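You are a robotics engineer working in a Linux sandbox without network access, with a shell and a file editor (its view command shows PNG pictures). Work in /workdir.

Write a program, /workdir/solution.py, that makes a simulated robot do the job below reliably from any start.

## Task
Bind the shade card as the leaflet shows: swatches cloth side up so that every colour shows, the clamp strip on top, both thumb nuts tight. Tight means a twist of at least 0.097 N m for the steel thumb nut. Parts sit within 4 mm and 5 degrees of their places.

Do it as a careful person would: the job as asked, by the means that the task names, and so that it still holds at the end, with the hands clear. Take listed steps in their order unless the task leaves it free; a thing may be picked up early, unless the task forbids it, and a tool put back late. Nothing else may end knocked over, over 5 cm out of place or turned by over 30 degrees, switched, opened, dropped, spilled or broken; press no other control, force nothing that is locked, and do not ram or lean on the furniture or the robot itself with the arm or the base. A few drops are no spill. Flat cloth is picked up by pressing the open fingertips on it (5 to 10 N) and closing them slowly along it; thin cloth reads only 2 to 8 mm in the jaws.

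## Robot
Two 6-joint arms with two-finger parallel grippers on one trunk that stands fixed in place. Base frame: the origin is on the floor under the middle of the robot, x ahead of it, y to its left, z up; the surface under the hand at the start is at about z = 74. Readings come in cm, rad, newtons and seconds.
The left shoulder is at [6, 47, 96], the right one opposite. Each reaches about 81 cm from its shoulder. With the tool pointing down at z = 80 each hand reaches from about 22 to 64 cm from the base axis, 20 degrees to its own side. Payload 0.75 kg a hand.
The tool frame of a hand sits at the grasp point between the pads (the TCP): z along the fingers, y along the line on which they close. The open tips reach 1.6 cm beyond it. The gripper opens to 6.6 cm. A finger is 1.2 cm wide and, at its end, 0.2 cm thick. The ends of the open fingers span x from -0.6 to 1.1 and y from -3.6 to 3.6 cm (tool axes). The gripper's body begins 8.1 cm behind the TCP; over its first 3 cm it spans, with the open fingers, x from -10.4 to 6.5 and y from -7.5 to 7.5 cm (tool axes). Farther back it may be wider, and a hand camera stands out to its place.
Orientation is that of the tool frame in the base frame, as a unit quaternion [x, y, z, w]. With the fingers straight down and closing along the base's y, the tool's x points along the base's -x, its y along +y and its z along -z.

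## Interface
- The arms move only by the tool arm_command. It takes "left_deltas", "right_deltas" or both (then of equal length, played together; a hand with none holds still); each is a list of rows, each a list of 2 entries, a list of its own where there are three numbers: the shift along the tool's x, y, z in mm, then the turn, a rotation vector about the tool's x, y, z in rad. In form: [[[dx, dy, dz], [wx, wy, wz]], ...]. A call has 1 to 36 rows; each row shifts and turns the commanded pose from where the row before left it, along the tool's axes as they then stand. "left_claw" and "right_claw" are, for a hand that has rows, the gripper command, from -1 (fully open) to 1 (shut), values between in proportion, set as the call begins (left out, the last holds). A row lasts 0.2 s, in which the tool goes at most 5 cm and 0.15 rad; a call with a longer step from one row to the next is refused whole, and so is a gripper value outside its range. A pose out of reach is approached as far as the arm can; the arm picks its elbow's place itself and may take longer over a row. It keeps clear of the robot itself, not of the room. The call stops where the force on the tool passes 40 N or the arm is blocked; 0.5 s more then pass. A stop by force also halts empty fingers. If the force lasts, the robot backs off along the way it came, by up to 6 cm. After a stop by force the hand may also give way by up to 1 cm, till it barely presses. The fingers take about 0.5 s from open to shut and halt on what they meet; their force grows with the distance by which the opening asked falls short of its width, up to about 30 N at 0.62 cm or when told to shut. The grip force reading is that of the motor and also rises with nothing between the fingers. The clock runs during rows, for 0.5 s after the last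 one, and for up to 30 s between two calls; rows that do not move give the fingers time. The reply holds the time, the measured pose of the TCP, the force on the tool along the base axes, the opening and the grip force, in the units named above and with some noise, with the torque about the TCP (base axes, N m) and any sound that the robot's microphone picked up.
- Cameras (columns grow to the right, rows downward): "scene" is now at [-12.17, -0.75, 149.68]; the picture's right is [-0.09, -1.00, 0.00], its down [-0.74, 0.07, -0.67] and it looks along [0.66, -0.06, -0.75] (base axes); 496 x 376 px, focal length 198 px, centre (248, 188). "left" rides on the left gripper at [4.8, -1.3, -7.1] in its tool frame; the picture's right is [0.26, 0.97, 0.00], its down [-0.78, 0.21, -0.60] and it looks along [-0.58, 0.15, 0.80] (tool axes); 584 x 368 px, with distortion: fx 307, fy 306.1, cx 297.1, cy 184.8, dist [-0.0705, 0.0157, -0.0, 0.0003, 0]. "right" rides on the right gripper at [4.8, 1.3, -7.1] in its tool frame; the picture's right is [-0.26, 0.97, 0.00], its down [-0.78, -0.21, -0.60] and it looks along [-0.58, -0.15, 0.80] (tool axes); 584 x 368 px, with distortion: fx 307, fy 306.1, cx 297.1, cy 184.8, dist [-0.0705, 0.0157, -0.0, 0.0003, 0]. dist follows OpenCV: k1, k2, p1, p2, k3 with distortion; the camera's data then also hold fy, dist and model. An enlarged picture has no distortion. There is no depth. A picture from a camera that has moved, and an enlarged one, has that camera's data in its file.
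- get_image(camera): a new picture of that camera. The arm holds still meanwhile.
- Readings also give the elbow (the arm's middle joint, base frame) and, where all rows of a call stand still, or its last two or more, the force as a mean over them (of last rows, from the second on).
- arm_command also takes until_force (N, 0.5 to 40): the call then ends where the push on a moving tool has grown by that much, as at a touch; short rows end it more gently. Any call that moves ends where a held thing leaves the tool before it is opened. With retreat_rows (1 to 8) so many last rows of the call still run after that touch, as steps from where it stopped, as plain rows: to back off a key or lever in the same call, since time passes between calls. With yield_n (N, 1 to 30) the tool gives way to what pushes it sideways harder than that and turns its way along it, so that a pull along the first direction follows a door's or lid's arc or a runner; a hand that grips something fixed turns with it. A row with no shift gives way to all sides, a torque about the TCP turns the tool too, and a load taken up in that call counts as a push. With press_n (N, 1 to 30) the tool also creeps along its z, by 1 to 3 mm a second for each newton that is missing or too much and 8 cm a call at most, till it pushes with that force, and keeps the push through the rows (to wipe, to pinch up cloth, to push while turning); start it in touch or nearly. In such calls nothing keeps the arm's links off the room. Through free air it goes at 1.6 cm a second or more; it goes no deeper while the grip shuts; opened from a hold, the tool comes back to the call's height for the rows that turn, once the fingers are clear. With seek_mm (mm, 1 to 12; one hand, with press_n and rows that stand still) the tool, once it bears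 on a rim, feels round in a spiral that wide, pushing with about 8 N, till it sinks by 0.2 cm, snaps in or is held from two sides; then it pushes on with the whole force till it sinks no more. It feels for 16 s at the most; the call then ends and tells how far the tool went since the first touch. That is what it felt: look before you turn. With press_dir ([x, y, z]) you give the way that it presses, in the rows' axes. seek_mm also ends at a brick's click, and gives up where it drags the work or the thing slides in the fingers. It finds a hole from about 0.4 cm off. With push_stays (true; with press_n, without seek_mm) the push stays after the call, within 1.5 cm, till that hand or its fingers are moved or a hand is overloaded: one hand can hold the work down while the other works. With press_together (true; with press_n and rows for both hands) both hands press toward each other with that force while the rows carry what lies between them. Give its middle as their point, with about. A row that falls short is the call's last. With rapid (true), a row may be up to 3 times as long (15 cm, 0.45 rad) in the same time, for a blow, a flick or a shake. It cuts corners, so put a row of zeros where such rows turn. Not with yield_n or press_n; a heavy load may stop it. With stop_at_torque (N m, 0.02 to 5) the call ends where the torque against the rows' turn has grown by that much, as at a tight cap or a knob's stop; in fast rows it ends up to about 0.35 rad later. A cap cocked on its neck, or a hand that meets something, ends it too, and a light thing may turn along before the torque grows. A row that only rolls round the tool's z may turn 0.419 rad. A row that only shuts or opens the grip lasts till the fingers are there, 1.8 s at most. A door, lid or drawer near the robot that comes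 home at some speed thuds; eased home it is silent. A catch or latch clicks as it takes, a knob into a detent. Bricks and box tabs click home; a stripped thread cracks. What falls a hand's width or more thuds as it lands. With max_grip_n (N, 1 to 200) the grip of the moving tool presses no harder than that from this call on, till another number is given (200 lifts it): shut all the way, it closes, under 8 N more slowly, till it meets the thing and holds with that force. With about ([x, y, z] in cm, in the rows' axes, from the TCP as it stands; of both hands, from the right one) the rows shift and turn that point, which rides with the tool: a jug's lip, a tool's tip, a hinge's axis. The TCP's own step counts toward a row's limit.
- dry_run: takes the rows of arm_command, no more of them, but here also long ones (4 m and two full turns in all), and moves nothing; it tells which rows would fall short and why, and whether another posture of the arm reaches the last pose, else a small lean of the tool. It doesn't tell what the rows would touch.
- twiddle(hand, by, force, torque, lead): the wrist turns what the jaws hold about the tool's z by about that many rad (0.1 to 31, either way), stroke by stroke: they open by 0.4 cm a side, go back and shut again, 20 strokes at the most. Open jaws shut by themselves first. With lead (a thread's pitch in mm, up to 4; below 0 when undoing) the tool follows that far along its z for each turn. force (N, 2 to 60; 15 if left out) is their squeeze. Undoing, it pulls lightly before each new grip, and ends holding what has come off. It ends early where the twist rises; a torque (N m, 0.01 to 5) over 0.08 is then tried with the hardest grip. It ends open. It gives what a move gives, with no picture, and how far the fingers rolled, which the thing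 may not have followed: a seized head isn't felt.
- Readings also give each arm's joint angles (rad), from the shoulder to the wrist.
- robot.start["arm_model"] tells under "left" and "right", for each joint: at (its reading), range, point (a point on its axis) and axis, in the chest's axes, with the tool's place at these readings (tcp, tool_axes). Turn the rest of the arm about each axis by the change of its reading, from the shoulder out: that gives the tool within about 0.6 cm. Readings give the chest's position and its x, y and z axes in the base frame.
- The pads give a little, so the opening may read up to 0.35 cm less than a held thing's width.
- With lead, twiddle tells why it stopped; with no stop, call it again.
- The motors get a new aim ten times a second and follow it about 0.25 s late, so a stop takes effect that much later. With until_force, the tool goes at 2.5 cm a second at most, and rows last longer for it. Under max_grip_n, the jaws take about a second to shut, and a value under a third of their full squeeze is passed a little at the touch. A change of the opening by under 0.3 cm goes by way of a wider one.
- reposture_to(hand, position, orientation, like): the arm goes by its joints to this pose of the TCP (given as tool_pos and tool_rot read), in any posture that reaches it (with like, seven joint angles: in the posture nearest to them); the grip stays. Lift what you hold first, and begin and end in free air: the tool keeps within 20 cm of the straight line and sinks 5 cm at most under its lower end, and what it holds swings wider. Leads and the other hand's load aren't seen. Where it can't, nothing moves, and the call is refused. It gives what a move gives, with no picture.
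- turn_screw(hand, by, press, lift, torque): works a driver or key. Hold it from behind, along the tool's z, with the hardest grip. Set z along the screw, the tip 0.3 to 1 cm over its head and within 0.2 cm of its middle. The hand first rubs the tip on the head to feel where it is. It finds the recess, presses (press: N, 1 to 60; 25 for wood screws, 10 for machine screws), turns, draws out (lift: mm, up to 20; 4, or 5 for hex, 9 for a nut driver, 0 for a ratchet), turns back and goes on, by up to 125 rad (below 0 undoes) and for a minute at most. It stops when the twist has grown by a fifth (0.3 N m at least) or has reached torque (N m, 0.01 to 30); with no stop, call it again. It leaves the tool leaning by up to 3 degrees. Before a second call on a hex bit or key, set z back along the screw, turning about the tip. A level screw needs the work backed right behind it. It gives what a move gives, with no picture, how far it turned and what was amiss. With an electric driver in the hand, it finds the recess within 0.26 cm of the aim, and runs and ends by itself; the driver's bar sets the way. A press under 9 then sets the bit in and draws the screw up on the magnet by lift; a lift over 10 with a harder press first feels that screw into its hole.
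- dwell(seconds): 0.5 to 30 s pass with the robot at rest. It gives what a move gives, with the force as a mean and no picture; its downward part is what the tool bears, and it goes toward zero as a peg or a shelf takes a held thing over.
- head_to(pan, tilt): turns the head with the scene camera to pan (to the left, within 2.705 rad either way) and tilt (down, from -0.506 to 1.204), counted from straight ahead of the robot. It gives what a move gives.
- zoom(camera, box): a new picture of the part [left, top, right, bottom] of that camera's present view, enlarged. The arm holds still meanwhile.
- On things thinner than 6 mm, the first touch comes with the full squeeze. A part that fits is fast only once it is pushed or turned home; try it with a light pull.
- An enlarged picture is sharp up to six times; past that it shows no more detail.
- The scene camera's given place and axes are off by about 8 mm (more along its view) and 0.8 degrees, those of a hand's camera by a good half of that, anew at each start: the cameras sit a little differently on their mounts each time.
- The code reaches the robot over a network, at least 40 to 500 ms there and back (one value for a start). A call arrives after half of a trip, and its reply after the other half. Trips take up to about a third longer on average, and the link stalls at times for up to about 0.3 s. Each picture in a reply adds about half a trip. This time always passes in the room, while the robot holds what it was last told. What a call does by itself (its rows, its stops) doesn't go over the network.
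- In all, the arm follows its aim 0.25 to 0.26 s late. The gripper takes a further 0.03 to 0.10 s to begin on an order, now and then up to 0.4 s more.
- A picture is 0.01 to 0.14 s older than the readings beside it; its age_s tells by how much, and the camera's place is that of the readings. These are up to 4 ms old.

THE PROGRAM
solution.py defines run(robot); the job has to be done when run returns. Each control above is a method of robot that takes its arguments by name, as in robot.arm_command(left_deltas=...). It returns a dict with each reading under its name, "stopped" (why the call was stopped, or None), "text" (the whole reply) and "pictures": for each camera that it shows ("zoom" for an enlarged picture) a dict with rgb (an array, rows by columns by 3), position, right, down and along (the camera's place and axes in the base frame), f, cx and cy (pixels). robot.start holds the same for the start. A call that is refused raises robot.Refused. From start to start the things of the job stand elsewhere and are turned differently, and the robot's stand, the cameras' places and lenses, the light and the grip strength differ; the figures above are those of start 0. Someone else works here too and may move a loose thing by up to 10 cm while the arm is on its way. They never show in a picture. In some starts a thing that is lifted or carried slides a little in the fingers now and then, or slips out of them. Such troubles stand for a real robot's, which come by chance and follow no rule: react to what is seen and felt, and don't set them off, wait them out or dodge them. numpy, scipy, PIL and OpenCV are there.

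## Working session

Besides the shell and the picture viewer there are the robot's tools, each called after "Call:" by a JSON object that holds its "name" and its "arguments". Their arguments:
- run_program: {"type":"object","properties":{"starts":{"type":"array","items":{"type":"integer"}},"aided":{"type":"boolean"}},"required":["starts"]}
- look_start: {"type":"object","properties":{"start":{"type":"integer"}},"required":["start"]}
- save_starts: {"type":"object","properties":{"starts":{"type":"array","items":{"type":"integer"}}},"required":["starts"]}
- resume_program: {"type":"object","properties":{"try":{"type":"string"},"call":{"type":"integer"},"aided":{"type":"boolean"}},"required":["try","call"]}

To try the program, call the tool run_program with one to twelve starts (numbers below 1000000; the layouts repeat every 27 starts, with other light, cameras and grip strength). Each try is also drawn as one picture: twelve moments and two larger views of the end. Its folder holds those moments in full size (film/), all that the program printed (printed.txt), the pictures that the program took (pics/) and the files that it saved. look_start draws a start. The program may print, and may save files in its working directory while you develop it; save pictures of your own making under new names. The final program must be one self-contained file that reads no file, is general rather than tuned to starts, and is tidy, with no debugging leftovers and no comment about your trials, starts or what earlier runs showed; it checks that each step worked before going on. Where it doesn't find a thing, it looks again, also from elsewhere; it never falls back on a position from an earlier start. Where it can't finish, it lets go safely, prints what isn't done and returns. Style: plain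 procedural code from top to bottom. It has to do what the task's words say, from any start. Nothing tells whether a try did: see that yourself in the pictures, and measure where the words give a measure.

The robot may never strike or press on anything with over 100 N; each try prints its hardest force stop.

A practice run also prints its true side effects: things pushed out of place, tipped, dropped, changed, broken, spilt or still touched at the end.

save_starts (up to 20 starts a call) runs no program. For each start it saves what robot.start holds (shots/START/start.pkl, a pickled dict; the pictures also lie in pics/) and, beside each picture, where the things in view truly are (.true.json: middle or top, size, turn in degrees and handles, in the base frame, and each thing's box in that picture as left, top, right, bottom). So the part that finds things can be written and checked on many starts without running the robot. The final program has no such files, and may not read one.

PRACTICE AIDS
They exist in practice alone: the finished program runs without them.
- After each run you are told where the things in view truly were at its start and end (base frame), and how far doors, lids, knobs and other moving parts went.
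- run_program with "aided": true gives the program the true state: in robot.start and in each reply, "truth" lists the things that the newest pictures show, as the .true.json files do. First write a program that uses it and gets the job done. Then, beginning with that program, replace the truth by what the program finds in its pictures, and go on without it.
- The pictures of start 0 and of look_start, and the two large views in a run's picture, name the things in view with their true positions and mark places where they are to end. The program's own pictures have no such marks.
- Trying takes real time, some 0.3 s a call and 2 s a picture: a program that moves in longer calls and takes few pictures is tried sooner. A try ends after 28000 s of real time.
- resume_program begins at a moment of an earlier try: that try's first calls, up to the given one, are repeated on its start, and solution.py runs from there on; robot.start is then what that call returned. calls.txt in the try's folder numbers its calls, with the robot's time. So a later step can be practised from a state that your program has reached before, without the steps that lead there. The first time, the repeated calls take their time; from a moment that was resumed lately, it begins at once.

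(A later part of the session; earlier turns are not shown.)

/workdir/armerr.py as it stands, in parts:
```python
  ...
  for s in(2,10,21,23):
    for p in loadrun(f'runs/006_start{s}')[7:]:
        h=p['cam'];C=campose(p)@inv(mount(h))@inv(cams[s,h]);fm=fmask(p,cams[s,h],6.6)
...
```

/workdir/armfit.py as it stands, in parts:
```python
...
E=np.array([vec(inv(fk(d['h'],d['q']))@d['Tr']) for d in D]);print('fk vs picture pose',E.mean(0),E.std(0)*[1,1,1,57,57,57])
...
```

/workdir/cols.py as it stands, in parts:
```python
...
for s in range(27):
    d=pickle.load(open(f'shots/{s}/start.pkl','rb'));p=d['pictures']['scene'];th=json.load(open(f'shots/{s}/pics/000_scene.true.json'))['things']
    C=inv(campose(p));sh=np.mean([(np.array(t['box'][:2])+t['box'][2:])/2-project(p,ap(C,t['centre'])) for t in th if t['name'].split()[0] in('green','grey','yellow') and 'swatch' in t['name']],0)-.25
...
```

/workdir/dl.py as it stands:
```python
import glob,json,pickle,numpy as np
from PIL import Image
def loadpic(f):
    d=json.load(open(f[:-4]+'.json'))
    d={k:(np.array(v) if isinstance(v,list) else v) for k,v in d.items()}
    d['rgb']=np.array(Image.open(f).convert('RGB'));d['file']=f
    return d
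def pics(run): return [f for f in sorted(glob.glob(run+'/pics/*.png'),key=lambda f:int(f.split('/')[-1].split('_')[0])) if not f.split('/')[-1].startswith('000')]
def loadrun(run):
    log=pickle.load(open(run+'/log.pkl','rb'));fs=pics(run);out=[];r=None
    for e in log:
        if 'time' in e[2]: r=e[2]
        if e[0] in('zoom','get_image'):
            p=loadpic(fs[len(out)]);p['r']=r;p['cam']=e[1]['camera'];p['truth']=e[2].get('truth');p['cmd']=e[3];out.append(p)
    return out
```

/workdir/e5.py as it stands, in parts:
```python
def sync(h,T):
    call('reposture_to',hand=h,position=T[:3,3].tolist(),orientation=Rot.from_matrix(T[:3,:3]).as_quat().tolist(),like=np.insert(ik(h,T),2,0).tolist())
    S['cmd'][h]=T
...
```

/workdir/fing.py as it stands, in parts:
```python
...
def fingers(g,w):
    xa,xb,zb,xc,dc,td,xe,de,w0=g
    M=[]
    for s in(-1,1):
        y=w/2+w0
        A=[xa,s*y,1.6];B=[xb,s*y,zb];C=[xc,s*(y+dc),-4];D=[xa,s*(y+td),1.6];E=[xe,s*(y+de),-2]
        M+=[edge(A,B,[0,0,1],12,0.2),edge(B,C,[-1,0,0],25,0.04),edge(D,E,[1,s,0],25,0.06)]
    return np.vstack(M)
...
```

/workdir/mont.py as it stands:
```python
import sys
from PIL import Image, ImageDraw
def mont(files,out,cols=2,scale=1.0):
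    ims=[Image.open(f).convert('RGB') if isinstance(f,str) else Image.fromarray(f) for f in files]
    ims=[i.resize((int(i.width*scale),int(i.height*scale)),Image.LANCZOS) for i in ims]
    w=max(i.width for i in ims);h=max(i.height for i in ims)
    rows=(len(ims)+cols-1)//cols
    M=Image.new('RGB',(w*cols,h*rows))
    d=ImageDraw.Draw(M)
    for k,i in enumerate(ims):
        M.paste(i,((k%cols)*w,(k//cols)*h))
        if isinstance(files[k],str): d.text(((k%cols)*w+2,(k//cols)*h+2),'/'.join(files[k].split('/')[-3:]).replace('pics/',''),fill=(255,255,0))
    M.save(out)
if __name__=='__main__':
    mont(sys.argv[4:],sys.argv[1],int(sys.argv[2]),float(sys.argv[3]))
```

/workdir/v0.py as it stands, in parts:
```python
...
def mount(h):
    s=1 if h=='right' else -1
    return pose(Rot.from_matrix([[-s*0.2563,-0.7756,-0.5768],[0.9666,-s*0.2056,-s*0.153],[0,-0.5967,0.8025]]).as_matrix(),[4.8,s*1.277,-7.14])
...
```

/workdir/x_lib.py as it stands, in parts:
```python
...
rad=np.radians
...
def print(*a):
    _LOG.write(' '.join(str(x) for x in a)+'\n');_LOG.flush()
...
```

```bash
mkdir -p /workdir/src && cd /workdir/src && cat > p1_base.py <<'E'
"""Bind a shade card: five swatches, the clamp strip and two thumb nuts go onto the posts of the base.

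Lengths are in cm and angles in rad. A pose is a 4 x 4 matrix in the robot's base frame.
The frame of a card or of the base lies on its top face, midway between its two holes or posts,
with x toward the head end and z up. The frame of a nut lies in its middle, with z along its bore.
"""
import cv2
import numpy as np
from scipy.spatial.transform import Rotation

inv = np.linalg.inv
norm = np.linalg.norm
DEG = np.pi / 180

# ---------------------------------------------------------------- the parts

ORDER = ("blue", "red", "green", "yellow", "grey", "strip")
LENGTH = {"blue": 19.0, "red": 16.2, "green": 13.4, "yellow": 10.6, "grey": 7.8, "strip": 2.8, "base": 22.6}
THICK = {"blue": 0.3, "red": 0.3, "green": 0.3, "yellow": 0.3, "grey": 0.3, "strip": 0.5, "base": 1.2}
CARD_HALF, CARD_HEAD = 2.9, 1.4
BASE_HALF, BASE_HEAD = 4.5, 3.0
HOLE_Y, HOLE_R = 1.9, 0.3
POST_HEIGHT, POST_R = 3.1, 0.25
NUT_R, NUT_HEIGHT, NUT_BORE = 0.75, 1.4, 0.26
TABLE_Z = 74.0
BOARD_Z = TABLE_Z + 1.2
REST_Z = BOARD_Z + 1.2
BOARD_HALF = (16.0, 44.0)

# Hues as (log red/green, log blue/green) in a white-balanced picture: middle and spread.
HUE = {"blue": ((-0.10, 0.42), (0.10, 0.20)), "red": ((0.78, 0.12), (0.28, 0.15)),
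       "green": ((-0.22, -0.42), (0.12, 0.15)), "yellow": ((0.25, -1.05), (0.15, 0.35)),
       "grey": ((0.0, 0.03), (0.08, 0.09)), "strip": ((0.58, -0.52), (0.19, 0.26)),
       "base": ((0.02, 0.01), (0.10, 0.11)), "board": ((-0.27, -0.19), (0.14, 0.10)),
       "mat": ((-0.28, 0.29), (0.14, 0.13)), "wood": ((0.25, -0.38), (0.15, 0.22))}

# ---------------------------------------------------------------- the robot

HANDS = ("left", "right")
SIDE = {"left": -1, "right": 1}
UPPER_ARM, FOREARM, HAND = np.array([5.955, 0, 30.0]), 30.0, 19.97
JOINT_LOW = np.array([-3.0, -1.75, 0.40, -2.2, 0.22, -3.02])
JOINT_HIGH = np.array([3.0, 1.20, 3.0, 2.2, 2.15, 3.02])
OPEN = 6.6
TIP = 1.6
LEAN = 28 * DEG  # with the tool leaning this far, the hand camera looks nearly straight down

S = {}  # all that is known in this run: readings, calibration, where the things are


def give_up(reason):
    raise RuntimeError(reason)


# ---------------------------------------------------------------- geometry

def rot_z(a):
    c, s = np.cos(a), np.sin(a)
    return np.array([[c, -s, 0], [s, c, 0], [0, 0, 1.0]])


def rot_y(a):
    c, s = np.cos(a), np.sin(a)
    return np.array([[c, 0, s], [0, 1.0, 0], [-s, 0, c]])


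def pose(rotation, position):
    T = np.eye(4)
    T[:3, :3], T[:3, 3] = rotation, position
    return T


def shift(x=0.0, y=0.0, z=0.0):
    return pose(np.eye(3), (x, y, z))


def level(x, y, z, heading):
    return pose(rot_z(heading), (x, y, z))


def heading_of(T):
    return np.arctan2(T[1, 0], T[0, 0])


def tilt_of(T):
    return np.arccos(np.clip(T[2, 2], -1, 1))


def wrap(angle):
    return (angle + np.pi) % (2 * np.pi) - np.pi


def from_vector(v):
    """Pose from a shift and a rotation vector."""
    return pose(cv2.Rodrigues(np.array(v[3:], float))[0], v[:3])


def to_vector(T):
    return np.concatenate([T[:3, 3], Rotation.from_matrix(T[:3, :3]).as_rotvec()])


def apply(T, points):
    return np.asarray(points, float) @ T[:3, :3].T + T[:3, 3]


def between(A, B, part):
    return A @ from_vector(to_vector(inv(A) @ B) * part)


def leaning(lean):
    """Tool pose at the origin: fingers down and leaning toward +x, closing along y, camera on the +x side."""
    return pose(rot_y(np.pi - lean) @ rot_z(np.pi), (0, 0, 0))


def box_of(name):
    """Outline of a card or of the base in its own frame: x from, x to, y from, y to."""
    half, head = (BASE_HALF, BASE_HEAD) if name == "base" else (CARD_HALF, CARD_HEAD)
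    return head - LENGTH[name], head, -half, half


def corners(box, z=0.0):
    x0, x1, y0, y1 = box
    return np.array([(x0, y0, z), (x1, y0, z), (x1, y1, z), (x0, y1, z)])


def grown(box, by):
    return box[0] - by, box[1] + by, box[2] - by, box[3] + by


E
cat > p2_arm.py <<'E'
# ---------------------------------------------------------------- arm model

def forward(hand, q):
    s = SIDE[hand]
    R = rot_z(s * q[0]) @ rot_y(q[1])
    p = S["shoulder"][hand] + R @ UPPER_ARM
    R = R @ rot_y(q[2])
    p = p + R[:, 2] * FOREARM
    R = R @ rot_z(s * q[3]) @ rot_y(q[4]) @ rot_z(s * q[5])
    return pose(R, p + R[:, 2] * HAND)


def inverse(hand, T):
    """Joint angles, elbow up; a pose out of reach gives a stretched elbow."""
    s = SIDE[hand]
    wrist = T[:3, 3] - HAND * T[:3, 2] - S["shoulder"][hand]
    upper, kink = norm(UPPER_ARM), np.arctan2(UPPER_ARM[0], UPPER_ARM[2])
    swing = np.arctan2(wrist[1], wrist[0])
    bend = np.arccos(np.clip((wrist @ wrist - upper ** 2 - FOREARM ** 2) / (2 * upper * FOREARM), -1, 1))
    pitch = (np.arctan2(norm(wrist[:2]), wrist[2])
             - np.arctan2(FOREARM * np.sin(bend), upper + FOREARM * np.cos(bend)))
    M = (rot_z(swing) @ rot_y(pitch + bend)).T @ T[:3, :3]
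    return np.array([s * swing, pitch - kink, bend + kink, s * np.arctan2(M[1, 2], M[0, 2]),
                     np.arccos(np.clip(M[2, 2], -1, 1)), s * np.arctan2(M[2, 1], -M[2, 0])])


def motor_angles(hand, T):
    """What the motors read when the tool truly is at T."""
    return inverse(hand, T) - S["error"][hand][:6]


def true_pose(hand, q):
    return forward(hand, q + S["error"][hand][:6])


def joint_room(hand, T):
    """How far the nearest joint is from its limit at T; below zero the pose is out of reach."""
    q = motor_angles(hand, T)
    return min((q - JOINT_LOW).min(), (JOINT_HIGH - q).min())


def read_angles(hand):
    reading = S["reading"]
    rotation = Rotation.from_quat(reading[hand + "_tool_rot"]).as_matrix()
    return inverse(hand, pose(rotation, reading[hand + "_tool_pos"]))


def tool(hand):
    return true_pose(hand, read_angles(hand))


def opening(hand):
    return S["reading"][hand + "_grip_width"]


def lead(q, way):
    """How far a command has to lead the joints against their sag and, going that way, their friction."""
    elbow, pitch = 30.6 * np.sin(q[1] + 0.196), q[1] + q[2]
    s, c = np.sin(pitch), np.cos(pitch)
    sag = np.array([0, -0.57 * elbow - 14.4 * s,
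                    -6.6 * s - 3.75 * (s * np.cos(q[4]) + c * np.cos(q[3]) * np.sin(q[4])),
                    8.0 * s * np.sin(q[3]) * np.sin(q[4]),
                    -4.1 * (c * np.sin(q[4]) + s * np.cos(q[3]) * np.cos(q[4])), 0])
    friction = np.array([2.4, 6.8 + 0.51 * abs(sag[1]), 6.4, 2.4, 3.6, 2.5])
    return (sag + way * friction) / 1000


# ---------------------------------------------------------------- moving

def call(control, **arguments):
    reply = getattr(S["robot"], control)(**arguments)
    if "time" in reply:
        S["reading"] = reply
    return reply


def send(hand, commands, width=None, **options):
    """Play commanded tool poses, one a row. Returns why the arm stopped, or None."""
    rows, last = [], S["command"][hand]
    for T in commands:
        step = to_vector(inv(last) @ T)
        count = int(max(norm(step[:3]) / 4.9, norm(step[3:]) / 0.149)) + 1
        rows += [between(last, T, (i + 1) / count) for i in range(count)]
        last = T
    if width is not None:
        options[hand + "_claw"] = float(np.clip(1 - 2 * width / OPEN, -1, 1))
    for first in range(0, len(rows), 36):
        deltas = []
        for T in rows[first:first + 36]:
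            step = to_vector(inv(S["command"][hand]) @ T)
            deltas.append([(10 * step[:3]).tolist(), step[3:].tolist()])
            S["command"][hand] = T
        stopped = call("arm_command", **{hand + "_deltas": deltas}, **options)["stopped"]
        if stopped:
            S["command"][hand] = forward(hand, read_angles(hand))
            S["adrift"].add(hand)
            return stopped
    return None


def follow(hand, path, rest=2, **options):
    """Take the tool through true poses, leading each joint by its sag and friction."""
    commands, last, way = [], read_angles(hand), np.zeros(6)
    for T in path:
        q = motor_angles(hand, T)
        moving = abs(q - last) > 0.0008
        way, last = np.where(moving, np.sign(q - last), way), np.where(moving, q, last)
        commands.append(forward(hand, q + lead(q, way) + S["trim"][hand]))
    commands += commands[-1:] * rest + [forward(hand, q + lead(q, 0) + S["trim"][hand])]
    return send(hand, commands, **options)


def straight(A, B, step):
    v = to_vector(inv(A) @ B)
    count = int(max(norm(v[:3]) / step, norm(v[3:]) / min(0.12, 0.1 * step))) + 1
    return [between(A, B, (i + 1) / count) for i in range(count)]


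def glide(hand, *poses, step=1.5, **options):
    """Go in straight lines through the poses, by at most step cm a row."""
    path = [tool(hand)]
    for T in poses:
        path += straight(path[-1], T, step)
    return follow(hand, path[1:], **options)


def settle(hand, T, within=0.06, tries=5):
    """Bring the tool to T in free air, learning how much the commands are off."""
    for _ in range(tries):
        miss = tool(hand)[:3, 3] - T[:3, 3]
        if norm(miss * (1, 1, 0.6)) < within and norm(to_vector(inv(T) @ tool(hand))[3:]) < 0.012:
            return
        if glide(hand, T, step=0.8):
            return
        S["trim"][hand] += 0.5 * np.clip(motor_angles(hand, T) - read_angles(hand), -0.015, 0.015)


def grip(hand, width, force=200):
    """Set the fingers' opening; 0 shuts them with the given force. Returns the opening that they reach."""
    send(hand, [S["command"][hand]] * (5 if width == 0 else 3), width=width, max_grip_n=force)
    return opening(hand)


def reposture(hand, T):
    """Go to T by the joints, after which the commanded pose is known exactly."""
    q = motor_angles(hand, T)
    command = forward(hand, q)
    call("reposture_to", hand=hand, position=command[:3, 3].tolist(),
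         orientation=Rotation.from_matrix(command[:3, :3]).as_quat().tolist(), like=np.insert(q, 2, 0).tolist())
    S["command"][hand], S["trim"][hand] = command, np.zeros(6)
    S["adrift"].discard(hand)


def parked(hand):
    """A pose beside the work, out of the scene camera's way."""
    return level(30, -42 * SIDE[hand], TABLE_Z + 21, -SIDE[hand] * 20 * DEG) @ leaning(0)


E
cat > p3_vision.py <<'E'
# ---------------------------------------------------------------- cameras

def stated_mount(hand):
    s = SIDE[hand]
    axes = [[-s * 0.2563, -0.7756, -0.5768], [0.9666, -s * 0.2056, -s * 0.153], [0, -0.5967, 0.8025]]
    return pose(Rotation.from_matrix(axes).as_matrix(), (4.8, s * 1.277, -7.14))


def camera_pose(camera, stated, error):
    """True pose of a camera, from its stated pose (scene) or its arm's motor angles (hands)."""
    if camera == "scene":
        return stated @ from_vector(error[:6])
    skew = shift(z=TIP) @ from_vector([0, 0, 0, *error[6:]]) @ shift(z=-TIP)
    return forward(camera, stated + error[:6]) @ skew @ S["mount"][camera]


def prepare(picture, camera):
    picture = dict(picture, camera=camera)
    axes = np.array([picture["right"], picture["down"], picture["along"]]).T
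    picture["stated"] = pose(Rotation.from_matrix(axes).as_matrix(), picture["position"])
    picture["soft"] = cv2.GaussianBlur(picture["rgb"].astype(np.float32), (0, 0), 0.8)
    if camera != "scene":
        picture["stated"] = inverse(camera, picture["stated"] @ inv(stated_mount(camera)))
        picture["opening"] = opening(camera)
    return place_camera(picture)


def place_camera(picture):
    """Give a picture its true camera pose, and mark what the fingers hide in it."""
    camera = picture["camera"]
    picture["pose"] = camera_pose(camera, picture["stated"], S["error"][camera])
    picture["free"] = np.ones(picture["rgb"].shape[:2], np.float32)
    if camera != "scene":
        picture["tool"] = true_pose(camera, picture["stated"])
        for side in (-1, 1):
            finger = np.array([(0.81, 0, TIP), (0.81, 0.2, TIP), (-0.18, 0, TIP), (-3.7, 1, -8), (-3.7, 6, -8),
                               (1.95, 2.7, -4), (1.95, 0.5, -4)])
            hide(picture, apply(picture["tool"], (finger + (0, picture["opening"] / 2, 0)) * (1, side, 1)))
    picture["free"][:3] = picture["free"][-3:] = picture["free"][:, :3] = picture["free"][:, -3:] = 0
    return picture


def hide(picture, points):
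    outline = cv2.convexHull(np.clip(pixels(picture, points), -5000, 5000).round().astype(np.int32))
    cv2.fillConvexPoly(picture["free"], outline, 0)
    cv2.polylines(picture["free"], [outline], True, 0, 7)


def project(picture, points):
    """Pixels of points that are given in the camera's frame."""
    ray = points[..., :2] / np.maximum(points[..., 2:], 0.5)
    if picture.get("dist") is not None:
        r2 = np.minimum((ray ** 2).sum(-1, keepdims=True), 2)
        ray = ray * (1 + picture["dist"][0] * r2 + picture["dist"][1] * r2 ** 2)
    return ray * (picture["f"], picture.get("fy", picture["f"])) + (picture["cx"] - 0.5, picture["cy"] - 0.5)


def pixels(picture, points):
    return project(picture, apply(inv(picture["pose"]), points))


def sample(image, at):
    at = np.asarray(at, np.float32)
    if at.ndim == 2:
        return sample(image, at[None])[0]
    return cv2.remap(image, at[..., 0], at[..., 1], cv2.INTER_LINEAR)


def photo(camera, points=None):
    """A new picture; with points, one enlarged so far that it just shows them."""
    if points is None:
        return prepare(call("get_image", camera=camera)["pictures"][camera], camera)
    whole = S["whole"][camera]
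    if camera != "scene":
        whole["stated"] = read_angles(camera)
    whole["pose"] = camera_pose(camera, whole["stated"], S["error"][camera])
    at, size = pixels(whole, points), np.array(whole["rgb"].shape[1::-1])
    span = size * np.clip((np.ptp(at, axis=0) / size).max(), 1 / 6, 1)
    first = np.clip((at.min(0) + at.max(0) - span) / 2, 0, size - span)
    box = [int(round(v)) for v in (*first, *(first + span))]
    return prepare(call("zoom", camera=camera, box=box)["pictures"]["zoom"], camera)


# ---------------------------------------------------------------- finding things roughly, by colour

def top_view(pictures, frame, box, scale):
    """The pictures laid onto the plane z = 0 of a frame: columns run along its x, rows along its y."""
    x, y = np.meshgrid(np.arange(box[0], box[1], 1 / scale), np.arange(box[2], box[3], 1 / scale))
    points = apply(frame, np.dstack([x, y, 0 * x]))
    rgb, seen = np.zeros(x.shape + (3,), np.float32), np.zeros(x.shape, bool)
    for picture in pictures:
        at = pixels(picture, points)
        new = (sample(picture["free"], at) > 0.99) & ~seen
        rgb[new] = (sample(picture["soft"], at)[new] + 8) * S["balance"][picture["camera"]] * picture.get("gain", 1)
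        seen |= new
    log = np.log(np.maximum(rgb, 8))
    return {"frame": frame, "x": x, "y": y, "scale": scale, "rgb": rgb, "seen": seen,
            "hue": log[..., ::2] - log[..., 1:2]}


def likeness(view, name):
    middle, spread = HUE[name]
    distance = (((view["hue"] - middle) / spread) ** 2).sum(-1)
    return (view["seen"] / (1 + distance ** 2)).astype(np.float32)


def whiteness(view):
    pale = view["rgb"].min(-1) * (abs(view["hue"]).max(-1) < 0.2)
    white = max(np.percentile(pale, 99.3), 140)
    return np.clip((pale / white - 0.7) / 0.15, 0, 1).astype(np.float32)


def best_match(view, layers, headings):
    """Best place for a pattern. A layer is a map with its boxes (box, weight); later boxes cover earlier ones."""
    outline = np.vstack([corners(box) for _, boxes in layers for box, _ in boxes])
    middle = (outline.min(0) + outline.max(0)) / 2
    size = int(norm(outline - middle, axis=1).max() * view["scale"]) + 1
    v, u = np.mgrid[-size:size + 1, -size:size + 1] / view["scale"]
    best = (-np.inf, None)
    for heading in headings:
        c, s = np.cos(heading), np.sin(heading)
        x, y, score = c * u + s * v + middle[0], c * v - s * u + middle[1], 0
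        for image, boxes in layers:
            kernel, taken = np.zeros(u.shape, np.float32), np.zeros(u.shape, bool)
            for (x0, x1, y0, y1), weight in boxes[::-1]:
                inside = (x >= x0) & (x < x1) & (y >= y0) & (y < y1) & ~taken
                kernel[inside] = weight / max(inside.sum(), 1)
                taken |= inside
            score = score + cv2.filter2D(image, -1, kernel, borderType=cv2.BORDER_CONSTANT)
        at = np.unravel_index(score.argmax(), score.shape)
        if score[at] > best[0]:
            best = (score[at], view["frame"] @ level(view["x"][at], view["y"][at], 0, heading) @ shift(*-middle))
    return best


def pattern(view, name):
    """Layers that score about 1 on the named thing."""
    box = box_of(name)
    if name == "strip":
        return [(likeness(view, name), [(grown(box, 0.8), -0.7), (box, 1.0)])]
    if name == "base":
        ground = np.maximum.reduce([likeness(view, kind) for kind in ("board", "mat", "wood")])
        return [(likeness(view, name), [(box, 0.6), (grown(box_of("blue"), 0.3), 0.0 if S["stack"] else 0.2)]),
                (ground, [(grown(box, 1.2), 0.4), (box, -0.4)])]
    white = whiteness(view)
    header, cloth = box_of("strip"), (box[0], -CARD_HEAD, box[2], box[3])
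    return [(white, [(grown(header, 0.8), -0.3), (header, 0.5)]),
            (likeness(view, name) * (1 - white), [(grown(cloth, 0.8), -0.3), (cloth, 0.5)])]


# ---------------------------------------------------------------- finding things exactly, by their edges

def line_edge(a, b, outward, count, trim=0.08):
    """Rows of point, direction along the edge and direction out of the surface."""
    a, b = np.array(a, float), np.array(b, float)
    points = a + np.linspace(trim, 1 - trim, count)[:, None] * (b - a)
    return np.hstack([points, np.tile([*(b - a) / norm(b - a), *outward], (count, 1))])


def round_edge(middle, radius, outward, count):
    angle = np.arange(count) * 2 * np.pi / count
    spoke = np.column_stack([np.cos(angle), np.sin(angle), 0 * angle])
    return np.hstack([middle + radius * spoke, np.cross((0, 0, 1), spoke), outward * spoke])


def edges_of(name):
    tail, head, _, half = grown(box_of(name), -0.06 if name == "base" else 0)
    edges = [line_edge((head, -half, 0), (head, half, 0), (1, 0, 0), 20)]
    if name == "base":
        edges.append(line_edge((tail, -half, 0), (tail, half, 0), (-1, 0, 0), 12))
    else:
        edges.append(line_edge((-head, -half, 0), (-head, half, 0), (-1, 0, 0), 14))
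    for side in (-1, 1):
        edges.append(line_edge((head, side * half, 0), (-head, side * half, 0), (0, side, 0), int(5 * head)))
        if name != "strip":
            edges.append(line_edge((-head, side * half, 0), (tail + 1.5, side * half, 0), (0, side, 0),
                                   int(1.5 * LENGTH[name]), 0.03))
        if name != "base":
            edges.append(round_edge((0, side * HOLE_Y, 0), HOLE_R, -1, 12))
    if name not in ("base", "strip"):
        edges.append(line_edge((tail, -0.5, 0), (tail, half, 0), (-1, 0, 0), 8))
    return np.vstack(edges)


def finger_edges(width):
    edges = []
    for s in (-1, 1):
        y = width / 2
        edges += [line_edge((0.808, s * y, TIP), (-0.179, s * y, TIP), (0, 0, 1), 12, 0.2),
                  line_edge((-0.179, s * y, TIP), (-2.191, s * (y + 0.555), -4), (-1, 0, 0), 25, 0.04),
                  line_edge((0.808, s * (y + 0.2), TIP), (1.526, s * (y + 1.795), -2), (1, s, 0), 25, 0.06)]
    return np.vstack(edges)


def edge_pixels(picture, T, edges):
    """Where edges show, with T their pose in the camera's frame, and their outward normals in the picture."""
    at = project(picture, apply(T, edges[:, :3]))
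    along = project(picture, apply(T, edges[:, :3] + 0.01 * edges[:, 3:6])) - at
    out = project(picture, apply(T, edges[:, :3] + 0.01 * edges[:, 6:])) - at
    normal = along[:, ::-1] * (-1, 1) / (norm(along, axis=1, keepdims=True) + 1e-12)
    return at, normal * np.sign((normal * out).sum(1, keepdims=True))


def find_steps(picture, at, normal, reach):
    """Along each normal, the offset in pixels of the first step in colour from the inside, and whether there is one."""
    offsets = np.arange(-reach - 1.5, reach + 1.51, 0.5)
    grid = at[:, None] + offsets[None, :, None] * normal[:, None]
    colour = sum(sample(picture["soft"], grid + k * (normal[:, ::-1] * (-1, 1))[:, None]) for k in (-1, 0, 1)) / 3
    change = np.tanh(norm(colour - colour[:, :3].mean(1, keepdims=True), axis=2) / 50)
    first = (change[:, 2:] - change[:, :-2]).argmax(1)[:, None]
    slope = norm(colour[:, 2:] - colour[:, :-2], axis=2)
    index = np.arange(slope.shape[1])
    peak = (slope * ((index >= first - 1) & (index <= first + 4))).argmax(1).clip(1, len(index) - 2)
    before, top, after = (slope[np.arange(len(at)), peak + k] for k in (-1, 0, 1))
    offset = offsets[peak + 1] + 0.25 * np.clip((after - before) / np.maximum(2 * top - before - after, 1e-6), -2, 2)
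    return offset, (top > 3) & (sample(picture["free"], at + offset[:, None] * normal) > 0.99)


def fit_edges(picture, edges, T, spread, reaches, expected=None):
    """Refine a pose T in the camera's frame; spread tells how far it may lie from the expected one.

    Returns the pose, the share of the visible edge points that agree with it, and its information matrix.
    """
    expected = T if expected is None else expected
    prior = np.diag(1 / np.square(spread))
    nudges = [from_vector(v) for v in 1e-4 * np.eye(6)]
    for reach in reaches:
        at, normal = edge_pixels(picture, T, edges)
        offset, found = find_steps(picture, at, normal, reach)
        target, visible = at + offset[:, None] * normal, sample(picture["free"], at) > 0.99
        for i in range(5):
            at = project(picture, apply(T, edges[:, :3]))
            miss = ((target - at) * normal).sum(1)
            J = np.column_stack([((project(picture, apply(T @ nudge, edges[:, :3])) - at) * normal).sum(1) / 1e-4
                                 for nudge in nudges])
            weight = found * visible / (1 + (miss / max(0.4, 0.6 * reach / (1 + i))) ** 2)
            information = J.T @ (weight[:, None] * J)
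            pull = J.T @ (weight * miss) - prior @ to_vector(inv(expected) @ T)
            T = T @ from_vector(np.linalg.solve(information + prior, pull))
    return T, (found & visible & (abs(miss) < 1)).sum() / max(visible.sum(), 20), information


def refine(picture, edges, T, spread, slack):
    """The pose of a thing whose edges lie within about slack cm of where T puts them."""
    seen = inv(picture["pose"]) @ T
    reach = max(3, int(slack * picture["f"] / norm(seen[:3, 3])))
    reaches = [reach] + [r for r in (16, 10, 6, 4, 3, 2) if r <= reach]
    seen, agreement, information = fit_edges(picture, edges, seen, spread, reaches)
    return picture["pose"] @ seen, agreement, information


def locate(picture, name, near, radius, turn, spread):
    """Find a card or the base within radius and turn of a pose. Returns as refine does."""
    scale = 4 if picture["camera"] == "scene" else 6
    view = top_view([picture], near, grown(box_of(name), radius + 1), scale)
    steps = int(turn / (3 * DEG))
    score, T = best_match(view, pattern(view, name), np.arange(-steps, steps + 1) * 3 * DEG)
    T, agreement, information = refine(picture, edges_of(name), T, spread, 0.5)
    return T, agreement * (score > 0.2), information


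# ---------------------------------------------------------------- calibration

def fit_mount(picture):
    """Where the hand camera truly sits, from the outline of the fingers. Returns the agreement and the mount."""
    edges, stated = finger_edges(picture["opening"]), inv(stated_mount(picture["camera"]))
    bright = np.log(np.minimum(cv2.GaussianBlur(picture["soft"].max(2), (0, 0), 1.3), 100) + 10)
    moves = np.mgrid[-1:1.01:0.1, -1:1.01:0.1, -1.2:1.21:0.3].reshape(3, -1).T
    at = project(picture, apply(stated, edges[:, :3]) + moves[:, None])
    normal = edge_pixels(picture, stated, edges)[1]
    contrast = (sample(bright, at + 4 * normal) - sample(bright, at - 4 * normal)).clip(-0.6, 0.6).sum(1)
    bare = dict(picture, free=np.ones_like(picture["free"]))
    T, agreement, _ = fit_edges(bare, edges, shift(*moves[contrast.argmax()]) @ stated,
                                [0.5] * 3 + [0.008] * 3, (6, 4, 3, 2), stated)
    return agreement, inv(T)


def note_sighting(picture, landmark, height, T, information):
    """Keep a view of a level thing, whose top lies at that height, for the calibration."""
    spread = inv(information + np.diag([1, 1, 1, 30, 30, 30])) * 0.5 + np.diag([0.03 ** 2] * 3 + [0.002 ** 2] * 3)
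    S["landmarks"].setdefault(landmark, np.array([T[0, 3], T[1, 3], heading_of(T)]))
    S["sightings"].append((picture["camera"], picture["stated"], landmark, height,
                           inv(T) @ picture["pose"], np.linalg.cholesky(inv(spread)).T))


def adjust():
    """Fit the joints' offsets, the cameras' errors and the landmarks to all sightings."""
    spread = {"scene": [0.5, 0.5, 0.9] + [0.01] * 6}
    spread["left"] = spread["right"] = [0.025, 0.025, 0.035, 0.05, 0.04, 0.08, 0.004, 0.004, 0.001]
    values = {**S["error"], **S["landmarks"]}
    ends = np.cumsum([len(v) for v in values.values()])
    index = {key: np.arange(end - len(v), end) for (key, v), end in zip(values.items(), ends)}
    x = np.concatenate(list(values.values()))
    prior = np.zeros(len(x))
    for camera in spread:
        prior[index[camera]] = 1 / np.square(spread[camera])
    for tolerance in (1000, 100, 20, 6, 6):
        A, b = np.diag(prior + 1e-6), -prior * x
        for camera, stated, landmark, height, seen_from, weight in S["sightings"]:
            used = np.concatenate([index[camera], index[landmark]])
            misses = [weight @ to_vector(seen_from @ inv(camera_pose(camera, stated, v[:9]))
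                                         @ level(v[9], v[10], height, v[11]))
                      for v in x[used] + 1e-5 * np.eye(13, 12, -1)]
            J = (np.array(misses[1:]) - misses[0]).T / 1e-5
            trust = 1 / (1 + (norm(misses[0]) / tolerance) ** 2)
            A[np.ix_(used, used)] += trust * J.T @ J
            b[used] -= trust * J.T @ misses[0]
        x = x + np.linalg.solve(A, b)
    for key in values:
        values[key][:] = x[index[key]]


def balance_on(picture, T):
    """Set a camera's white balance by the white header of a swatch at T."""
    white = np.median(sample(picture["soft"], pixels(picture, apply(T, corners((-0.6, 0.6, -1, 1))))), axis=0) + 8
    if white.max() < 255:
        S["balance"][picture["camera"]] = white[1] / white * (1.01, 1, 0.965)


E
cat > ../off.py <<'E'
import glob,sys
for f in sorted(glob.glob('/workdir/src/p[0-9]*.py')): exec(compile(open(f).read(),f,'exec'))
from dl import loadpic,loadrun,pics
from mont import mont
import pickle,time
np.set_printoptions(precision=2,suppress=True,linewidth=170)
def reset():
    S.clear();S.update(shoulder={'left':np.array([6,47,96.]),'right':np.array([6,-47,96.])},error={c:np.zeros(9) for c in('left','right','scene')},mount={h:stated_mount(h) for h in HANDS},balance={c:np.ones(3) for c in('left','right','scene')},stack=[],landmarks={},sightings=[])
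def prep(p):
    S['reading']=p['r'];return prepare(p,p['cam'])
def draw(p,T,E,im=None,col=(255,0,255),z=1):
    if im is None: im=cv2.resize(p['rgb'],None,fx=z,fy=z,interpolation=cv2.INTER_CUBIC)
    for u in (pixels(p,apply(T,E[:,:3]))+.5)*z-.5:
        if abs(u).max()<5000: cv2.circle(im,(int(round(u[0])),int(round(u[1]))),1,col,-1)
    return im
E
cd /workdir
cat > t1.py <<'E'
from off import *
SW={'blue':(55,-22),'red':(55,17.5),'green':(53,37.5),'yellow':(52,-11.5),'grey':(51,27.5),'strip':(59,-33)}
for s in(2,10,21,23):
    reset();P=loadrun(f'runs/006_start{s}');t0=time.time()
    tiles=[prep(p) for p in P[1:3]]
    view=top_view(tiles,shift(z=76.7),(18,76,-52,56),2.5);W={}
    for n in ORDER+('base',):
        sc,T=best_match(view,pattern(view,n),np.arange(48)*7.5*DEG)
        p=max(tiles,key=lambda p:sample(p['free'],pixels(p,apply(T,edges_of(n)[:,:3]))).sum())
        T,a,inf=refine(p,edges_of(n),T,[1,1,1,.03,.03,.2],0.6);W[n]=T
        v=top_view([p],T,(-4,-2,-1,1) if n!='strip' else(-1,1,-1,1),4)
        if s==2:print(n,round(sc,2),T[:3,3],round(heading_of(T)/DEG,1),round(a,2),np.median(v['hue'],(0,1)))
        if n not in('base','strip'):note_sighting(p,n,76.7,T,inf)
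    for nm,b in(('board',(42,44,10,40)),('mat',(22,24,-10,10)),('wood',(24,30,-30,-25)),('woodL',(24,30,30,45)),('hdr',None)):
        v=top_view(tiles,shift(z=75),b,4) if b else top_view(tiles,W['red'],(-.6,.6,-1,1),4);print(nm,np.median(v['hue'],(0,1)),int(np.median(v['rgb'][...,1])),end=' ')
    print('t',time.time()-t0)
    for h,o in(('left',7),('right',28)):
        for k,i in enumerate((8,7,4,0)):
            p=prep(P[o+i]);a,M=fit_mount(p)
            if k==0:S['mount'][h]=M
            place_camera(p);o2=f'{h} mount {a:.2f} {to_vector(inv(S["mount"][h])@M)*[1,1,1,57,57,57]}'
            for n in (('red','grey','green') if h=='left' else('blue','yellow')):
                l=S['landmarks'][n];T=level(l[0],l[1],76.7,l[2])
                vis=sample(p['free'],pixels(p,apply(T,edges_of(n)[:,:3]))).mean()
                if vis<0.6:continue
                T,a,inf=locate(p,n,T,3,12*DEG,[1,1,1,.1,.1,.2]);o2+=f' {n} {a:.2f}'
                if k==0:o2+=str(np.median(top_view([p],T,(-4,-2,-1,1),4)['hue'],(0,1)))
                if a>0.65:note_sighting(p,n,76.7,T,inf)
            adjust();print(o2)
    print({k:v.round(2).tolist() for k,v in S['landmarks'].items()});print(S['error']['left']/DEG,S['error']['right']/DEG,S['error']['scene'][:3],'t',time.time()-t0)
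E
python3 t1.py
```

```text
blue 0.75 [ 61.24 -20.72  77.9 ] 0.5 0.96 [-0.07  0.24]
red 0.77 [59.87 18.31 77.39] 0.5 0.97 [0.6  0.07]
green 0.82 [56.58 38.33 77.02] 0.2 0.99 [-0.21 -0.33]
yellow 0.78 [ 54.44 -10.51  77.44] 0.5 0.98 [ 0.21 -0.85]
grey 0.82 [51.84 28.3  77.12] 0.8 0.97 [-0.02  0.02]
strip 0.42 [ 58.25 -32.06  77.18] 0.4 0.99 [ 0.42 -0.41]
base 1.03 [48.72  0.71 77.06] -172.7 0.92 [0.01 0.02]
board [-0.23 -0.15] 109 mat [-0.23  0.24] 83 wood [ 0.22 -0.33] 142 woodL [ 0.17 -0.26] 170 hdr [ 0.01 -0.04] 247 t 1.4724974632263184
left mount 0.98 [-0. -0.  0.  0.  0. -0.] red 0.83[0.83 0.13]
left mount 0.96 [ 0.    0.01  0.    0.07 -0.01  0.02] red 0.82 grey 0.96 green 0.88
left mount 1.00 [-0.01  0.01 -0.    0.03  0.04 -0.01] red 0.92 grey 0.95
left mount 0.98 [-0.01  0.01  0.    0.1   0.06  0.01] red 0.86 grey 0.94
right mount 0.98 [-0. -0.  0. -0.  0.  0.] blue 0.78[-0.12  0.34] yellow 0.96[ 0.19 -1.02]
right mount 0.94 [ 0.    0.   -0.01  0.01 -0.01 -0.02] blue 0.93 yellow 0.87
right mount 1.00 [ 0.01 -0.   -0.    0.   -0.04 -0.  ] blue 0.91 yellow 0.95
right mount 1.00 [-0.01  0.    0.    0.02  0.01 -0.05] blue 0.90
{'blue': [62.07, -21.72, 0.01], 'red': [60.43, 17.53, 0.0], 'green': [57.08, 37.43, -0.0], 'yellow': [54.82, -11.29, 0.01], 'grey': [52.3, 27.53, -0.0]}
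[ 0.68 -0.42  0.9  -0.93  1.69 -0.42  0.28  0.03  0.  ] [ 2.12  0.4  -0.23 -4.75  2.12 -2.47 -0.01 -0.03 -0.  ] [ 0.57 -0.46  0.65] t 3.0583701133728027
board [-0.23 -0.17] 115 mat [-0.23  0.22] 83 wood [ 0.22 -0.35] 148 woodL [ 0.16 -0.28] 177 hdr [ 0.   -0.05] 248 t 1.4544694423675537
left mount 0.98 [-0.  0.  0.  0.  0. -0.] red 0.83[0.85 0.09]
left mount 0.98 [ 0.    0.    0.    0.02 -0.    0.04] red 0.89 grey 0.95 green 0.86
left mount 0.99 [-0.02 -0.01  0.   -0.07  0.08  0.02] red 0.91 grey 0.95
left mount 0.97 [-0.02 -0.01  0.01 -0.    0.07 -0.  ] red 0.87 grey 0.94
right mount 1.00 [-0. -0.  0. -0.  0.  0.] blue 0.90[-0.27  0.4 ] yellow 0.91[ 0.02 -0.93]
right mount 0.98 [ 0.    0.    0.    0.01 -0.02 -0.02] blue 0.94
right mount 1.00 [ 0.01  0.    0.    0.03 -0.05 -0.  ] blue 0.99 yellow 0.93
right mount 1.00 [-0.    0.    0.    0.01 -0.01 -0.02] blue 0.86
{'blue': [62.78, -21.48, 0.01], 'red': [61.17, 17.68, 0.0], 'green': [57.76, 37.53, 0.0], 'yellow': [55.52, -11.05, 0.01], 'grey': [52.99, 27.63, 0.0]}
[ 0.15 -0.3   0.64 -0.12  0.36  5.52  0.29 -0.16 -0.  ] [ 0.93  0.31 -0.43 -0.55  0.29  7.35 -0.07  0.04  0.  ] [-0.23 -0.21  0.12] t 2.9686567783355713
board [-0.23 -0.15] 119 mat [-0.22  0.24] 87 wood [ 0.23 -0.33] 151 woodL [ 0.17 -0.25] 182 hdr [ 0.01 -0.03] 261 t 1.4464619159698486
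left mount 0.92 [ 0. -0.  0. -0. -0.  0.] red 0.83[0.79 0.13] grey 0.93[-0.05  0.04]
left mount 0.99 [-0.01  0.    0.    0.04  0.06 -0.  ] red 0.84 grey 0.96 green 0.86
left mount 1.00 [-0.02 -0.    0.01  0.    0.08 -0.01] red 0.94 grey 0.93
left mount 0.97 [-0.01  0.    0.01  0.05  0.06 -0.01] red 0.92 grey 0.94
right mount 0.99 [-0. -0.  0.  0.  0. -0.] blue 0.86[-0.11  0.33] yellow 0.94[ 0.18 -1.01]
right mount 0.96 [-0.   -0.   -0.01 -0.01 -0.01 -0.  ] blue 0.91
right mount 1.00 [ 0.01  0.   -0.    0.03 -0.07 -0.03] blue 0.96 yellow 0.95
right mount 0.98 [-0.    0.01 -0.01  0.04 -0.07 -0.09] blue 0.88 yellow 0.94
{'blue': [63.21, -21.78, 0.01], 'red': [61.66, 17.44, 0.0], 'green': [58.28, 37.33, 0.0], 'yellow': [55.94, -11.35, 0.0], 'grey': [53.51, 27.4, -0.0]}
[ 0.14 -0.69  1.22  0.13 -1.97  0.12  0.19 -0.03 -0.  ] [ 1.44  0.43 -0.62 -2.81 -0.43 -1.18  0.1  -0.07 -0.  ] [ 0.32 -0.31  0.25] t 3.046637535095215
board [-0.19 -0.17] 107 mat [-0.19  0.22] 81 wood [ 0.26 -0.36] 141 woodL [ 0.2  -0.28] 167 hdr [ 0.05 -0.07] 227 t 1.4408066272735596
left mount 0.93 [-0.  0.  0.  0.  0. -0.] red 0.84[0.83 0.13] grey 0.92[-0.01  0.03]
left mount 0.98 [ 0.   -0.    0.01  0.04 -0.03 -0.  ] red 0.78 grey 0.95 green 0.84
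left mount 0.98 [-0.01 -0.01  0.01 -0.01  0.01 -0.02] red 0.91 grey 0.95
left mount 0.99 [-0.   -0.    0.01  0.05 -0.01 -0.01] red 0.92 grey 0.95
right mount 0.98 [ 0. -0.  0.  0. -0. -0.] blue 0.77[-0.09  0.34] yellow 0.94[ 0.2  -1.02]
right mount 0.96 [ 0.   -0.   -0.01 -0.05 -0.02  0.  ] blue 0.91
right mount 1.00 [ 0.01 -0.   -0.   -0.01 -0.09 -0.  ] blue 0.94 yellow 0.91
right mount 0.98 [-0.   -0.   -0.   -0.02 -0.02 -0.04] blue 0.88 yellow 0.94
{'blue': [63.0, -21.8, 0.01], 'red': [61.44, 17.33, 0.0], 'green': [58.1, 37.21, -0.0], 'yellow': [55.76, -11.37, 0.01], 'grey': [53.33, 27.3, -0.0]}
[-0.58 -0.62  1.08  2.62 -0.85 -0.94  0.23  0.03  0.  ] [ 0.97  0.29 -0.43 -1.6   0.06  1.17  0.05 -0.02  0.  ] [-0.23 -0.46  1.03] t 3.0364298820495605
```

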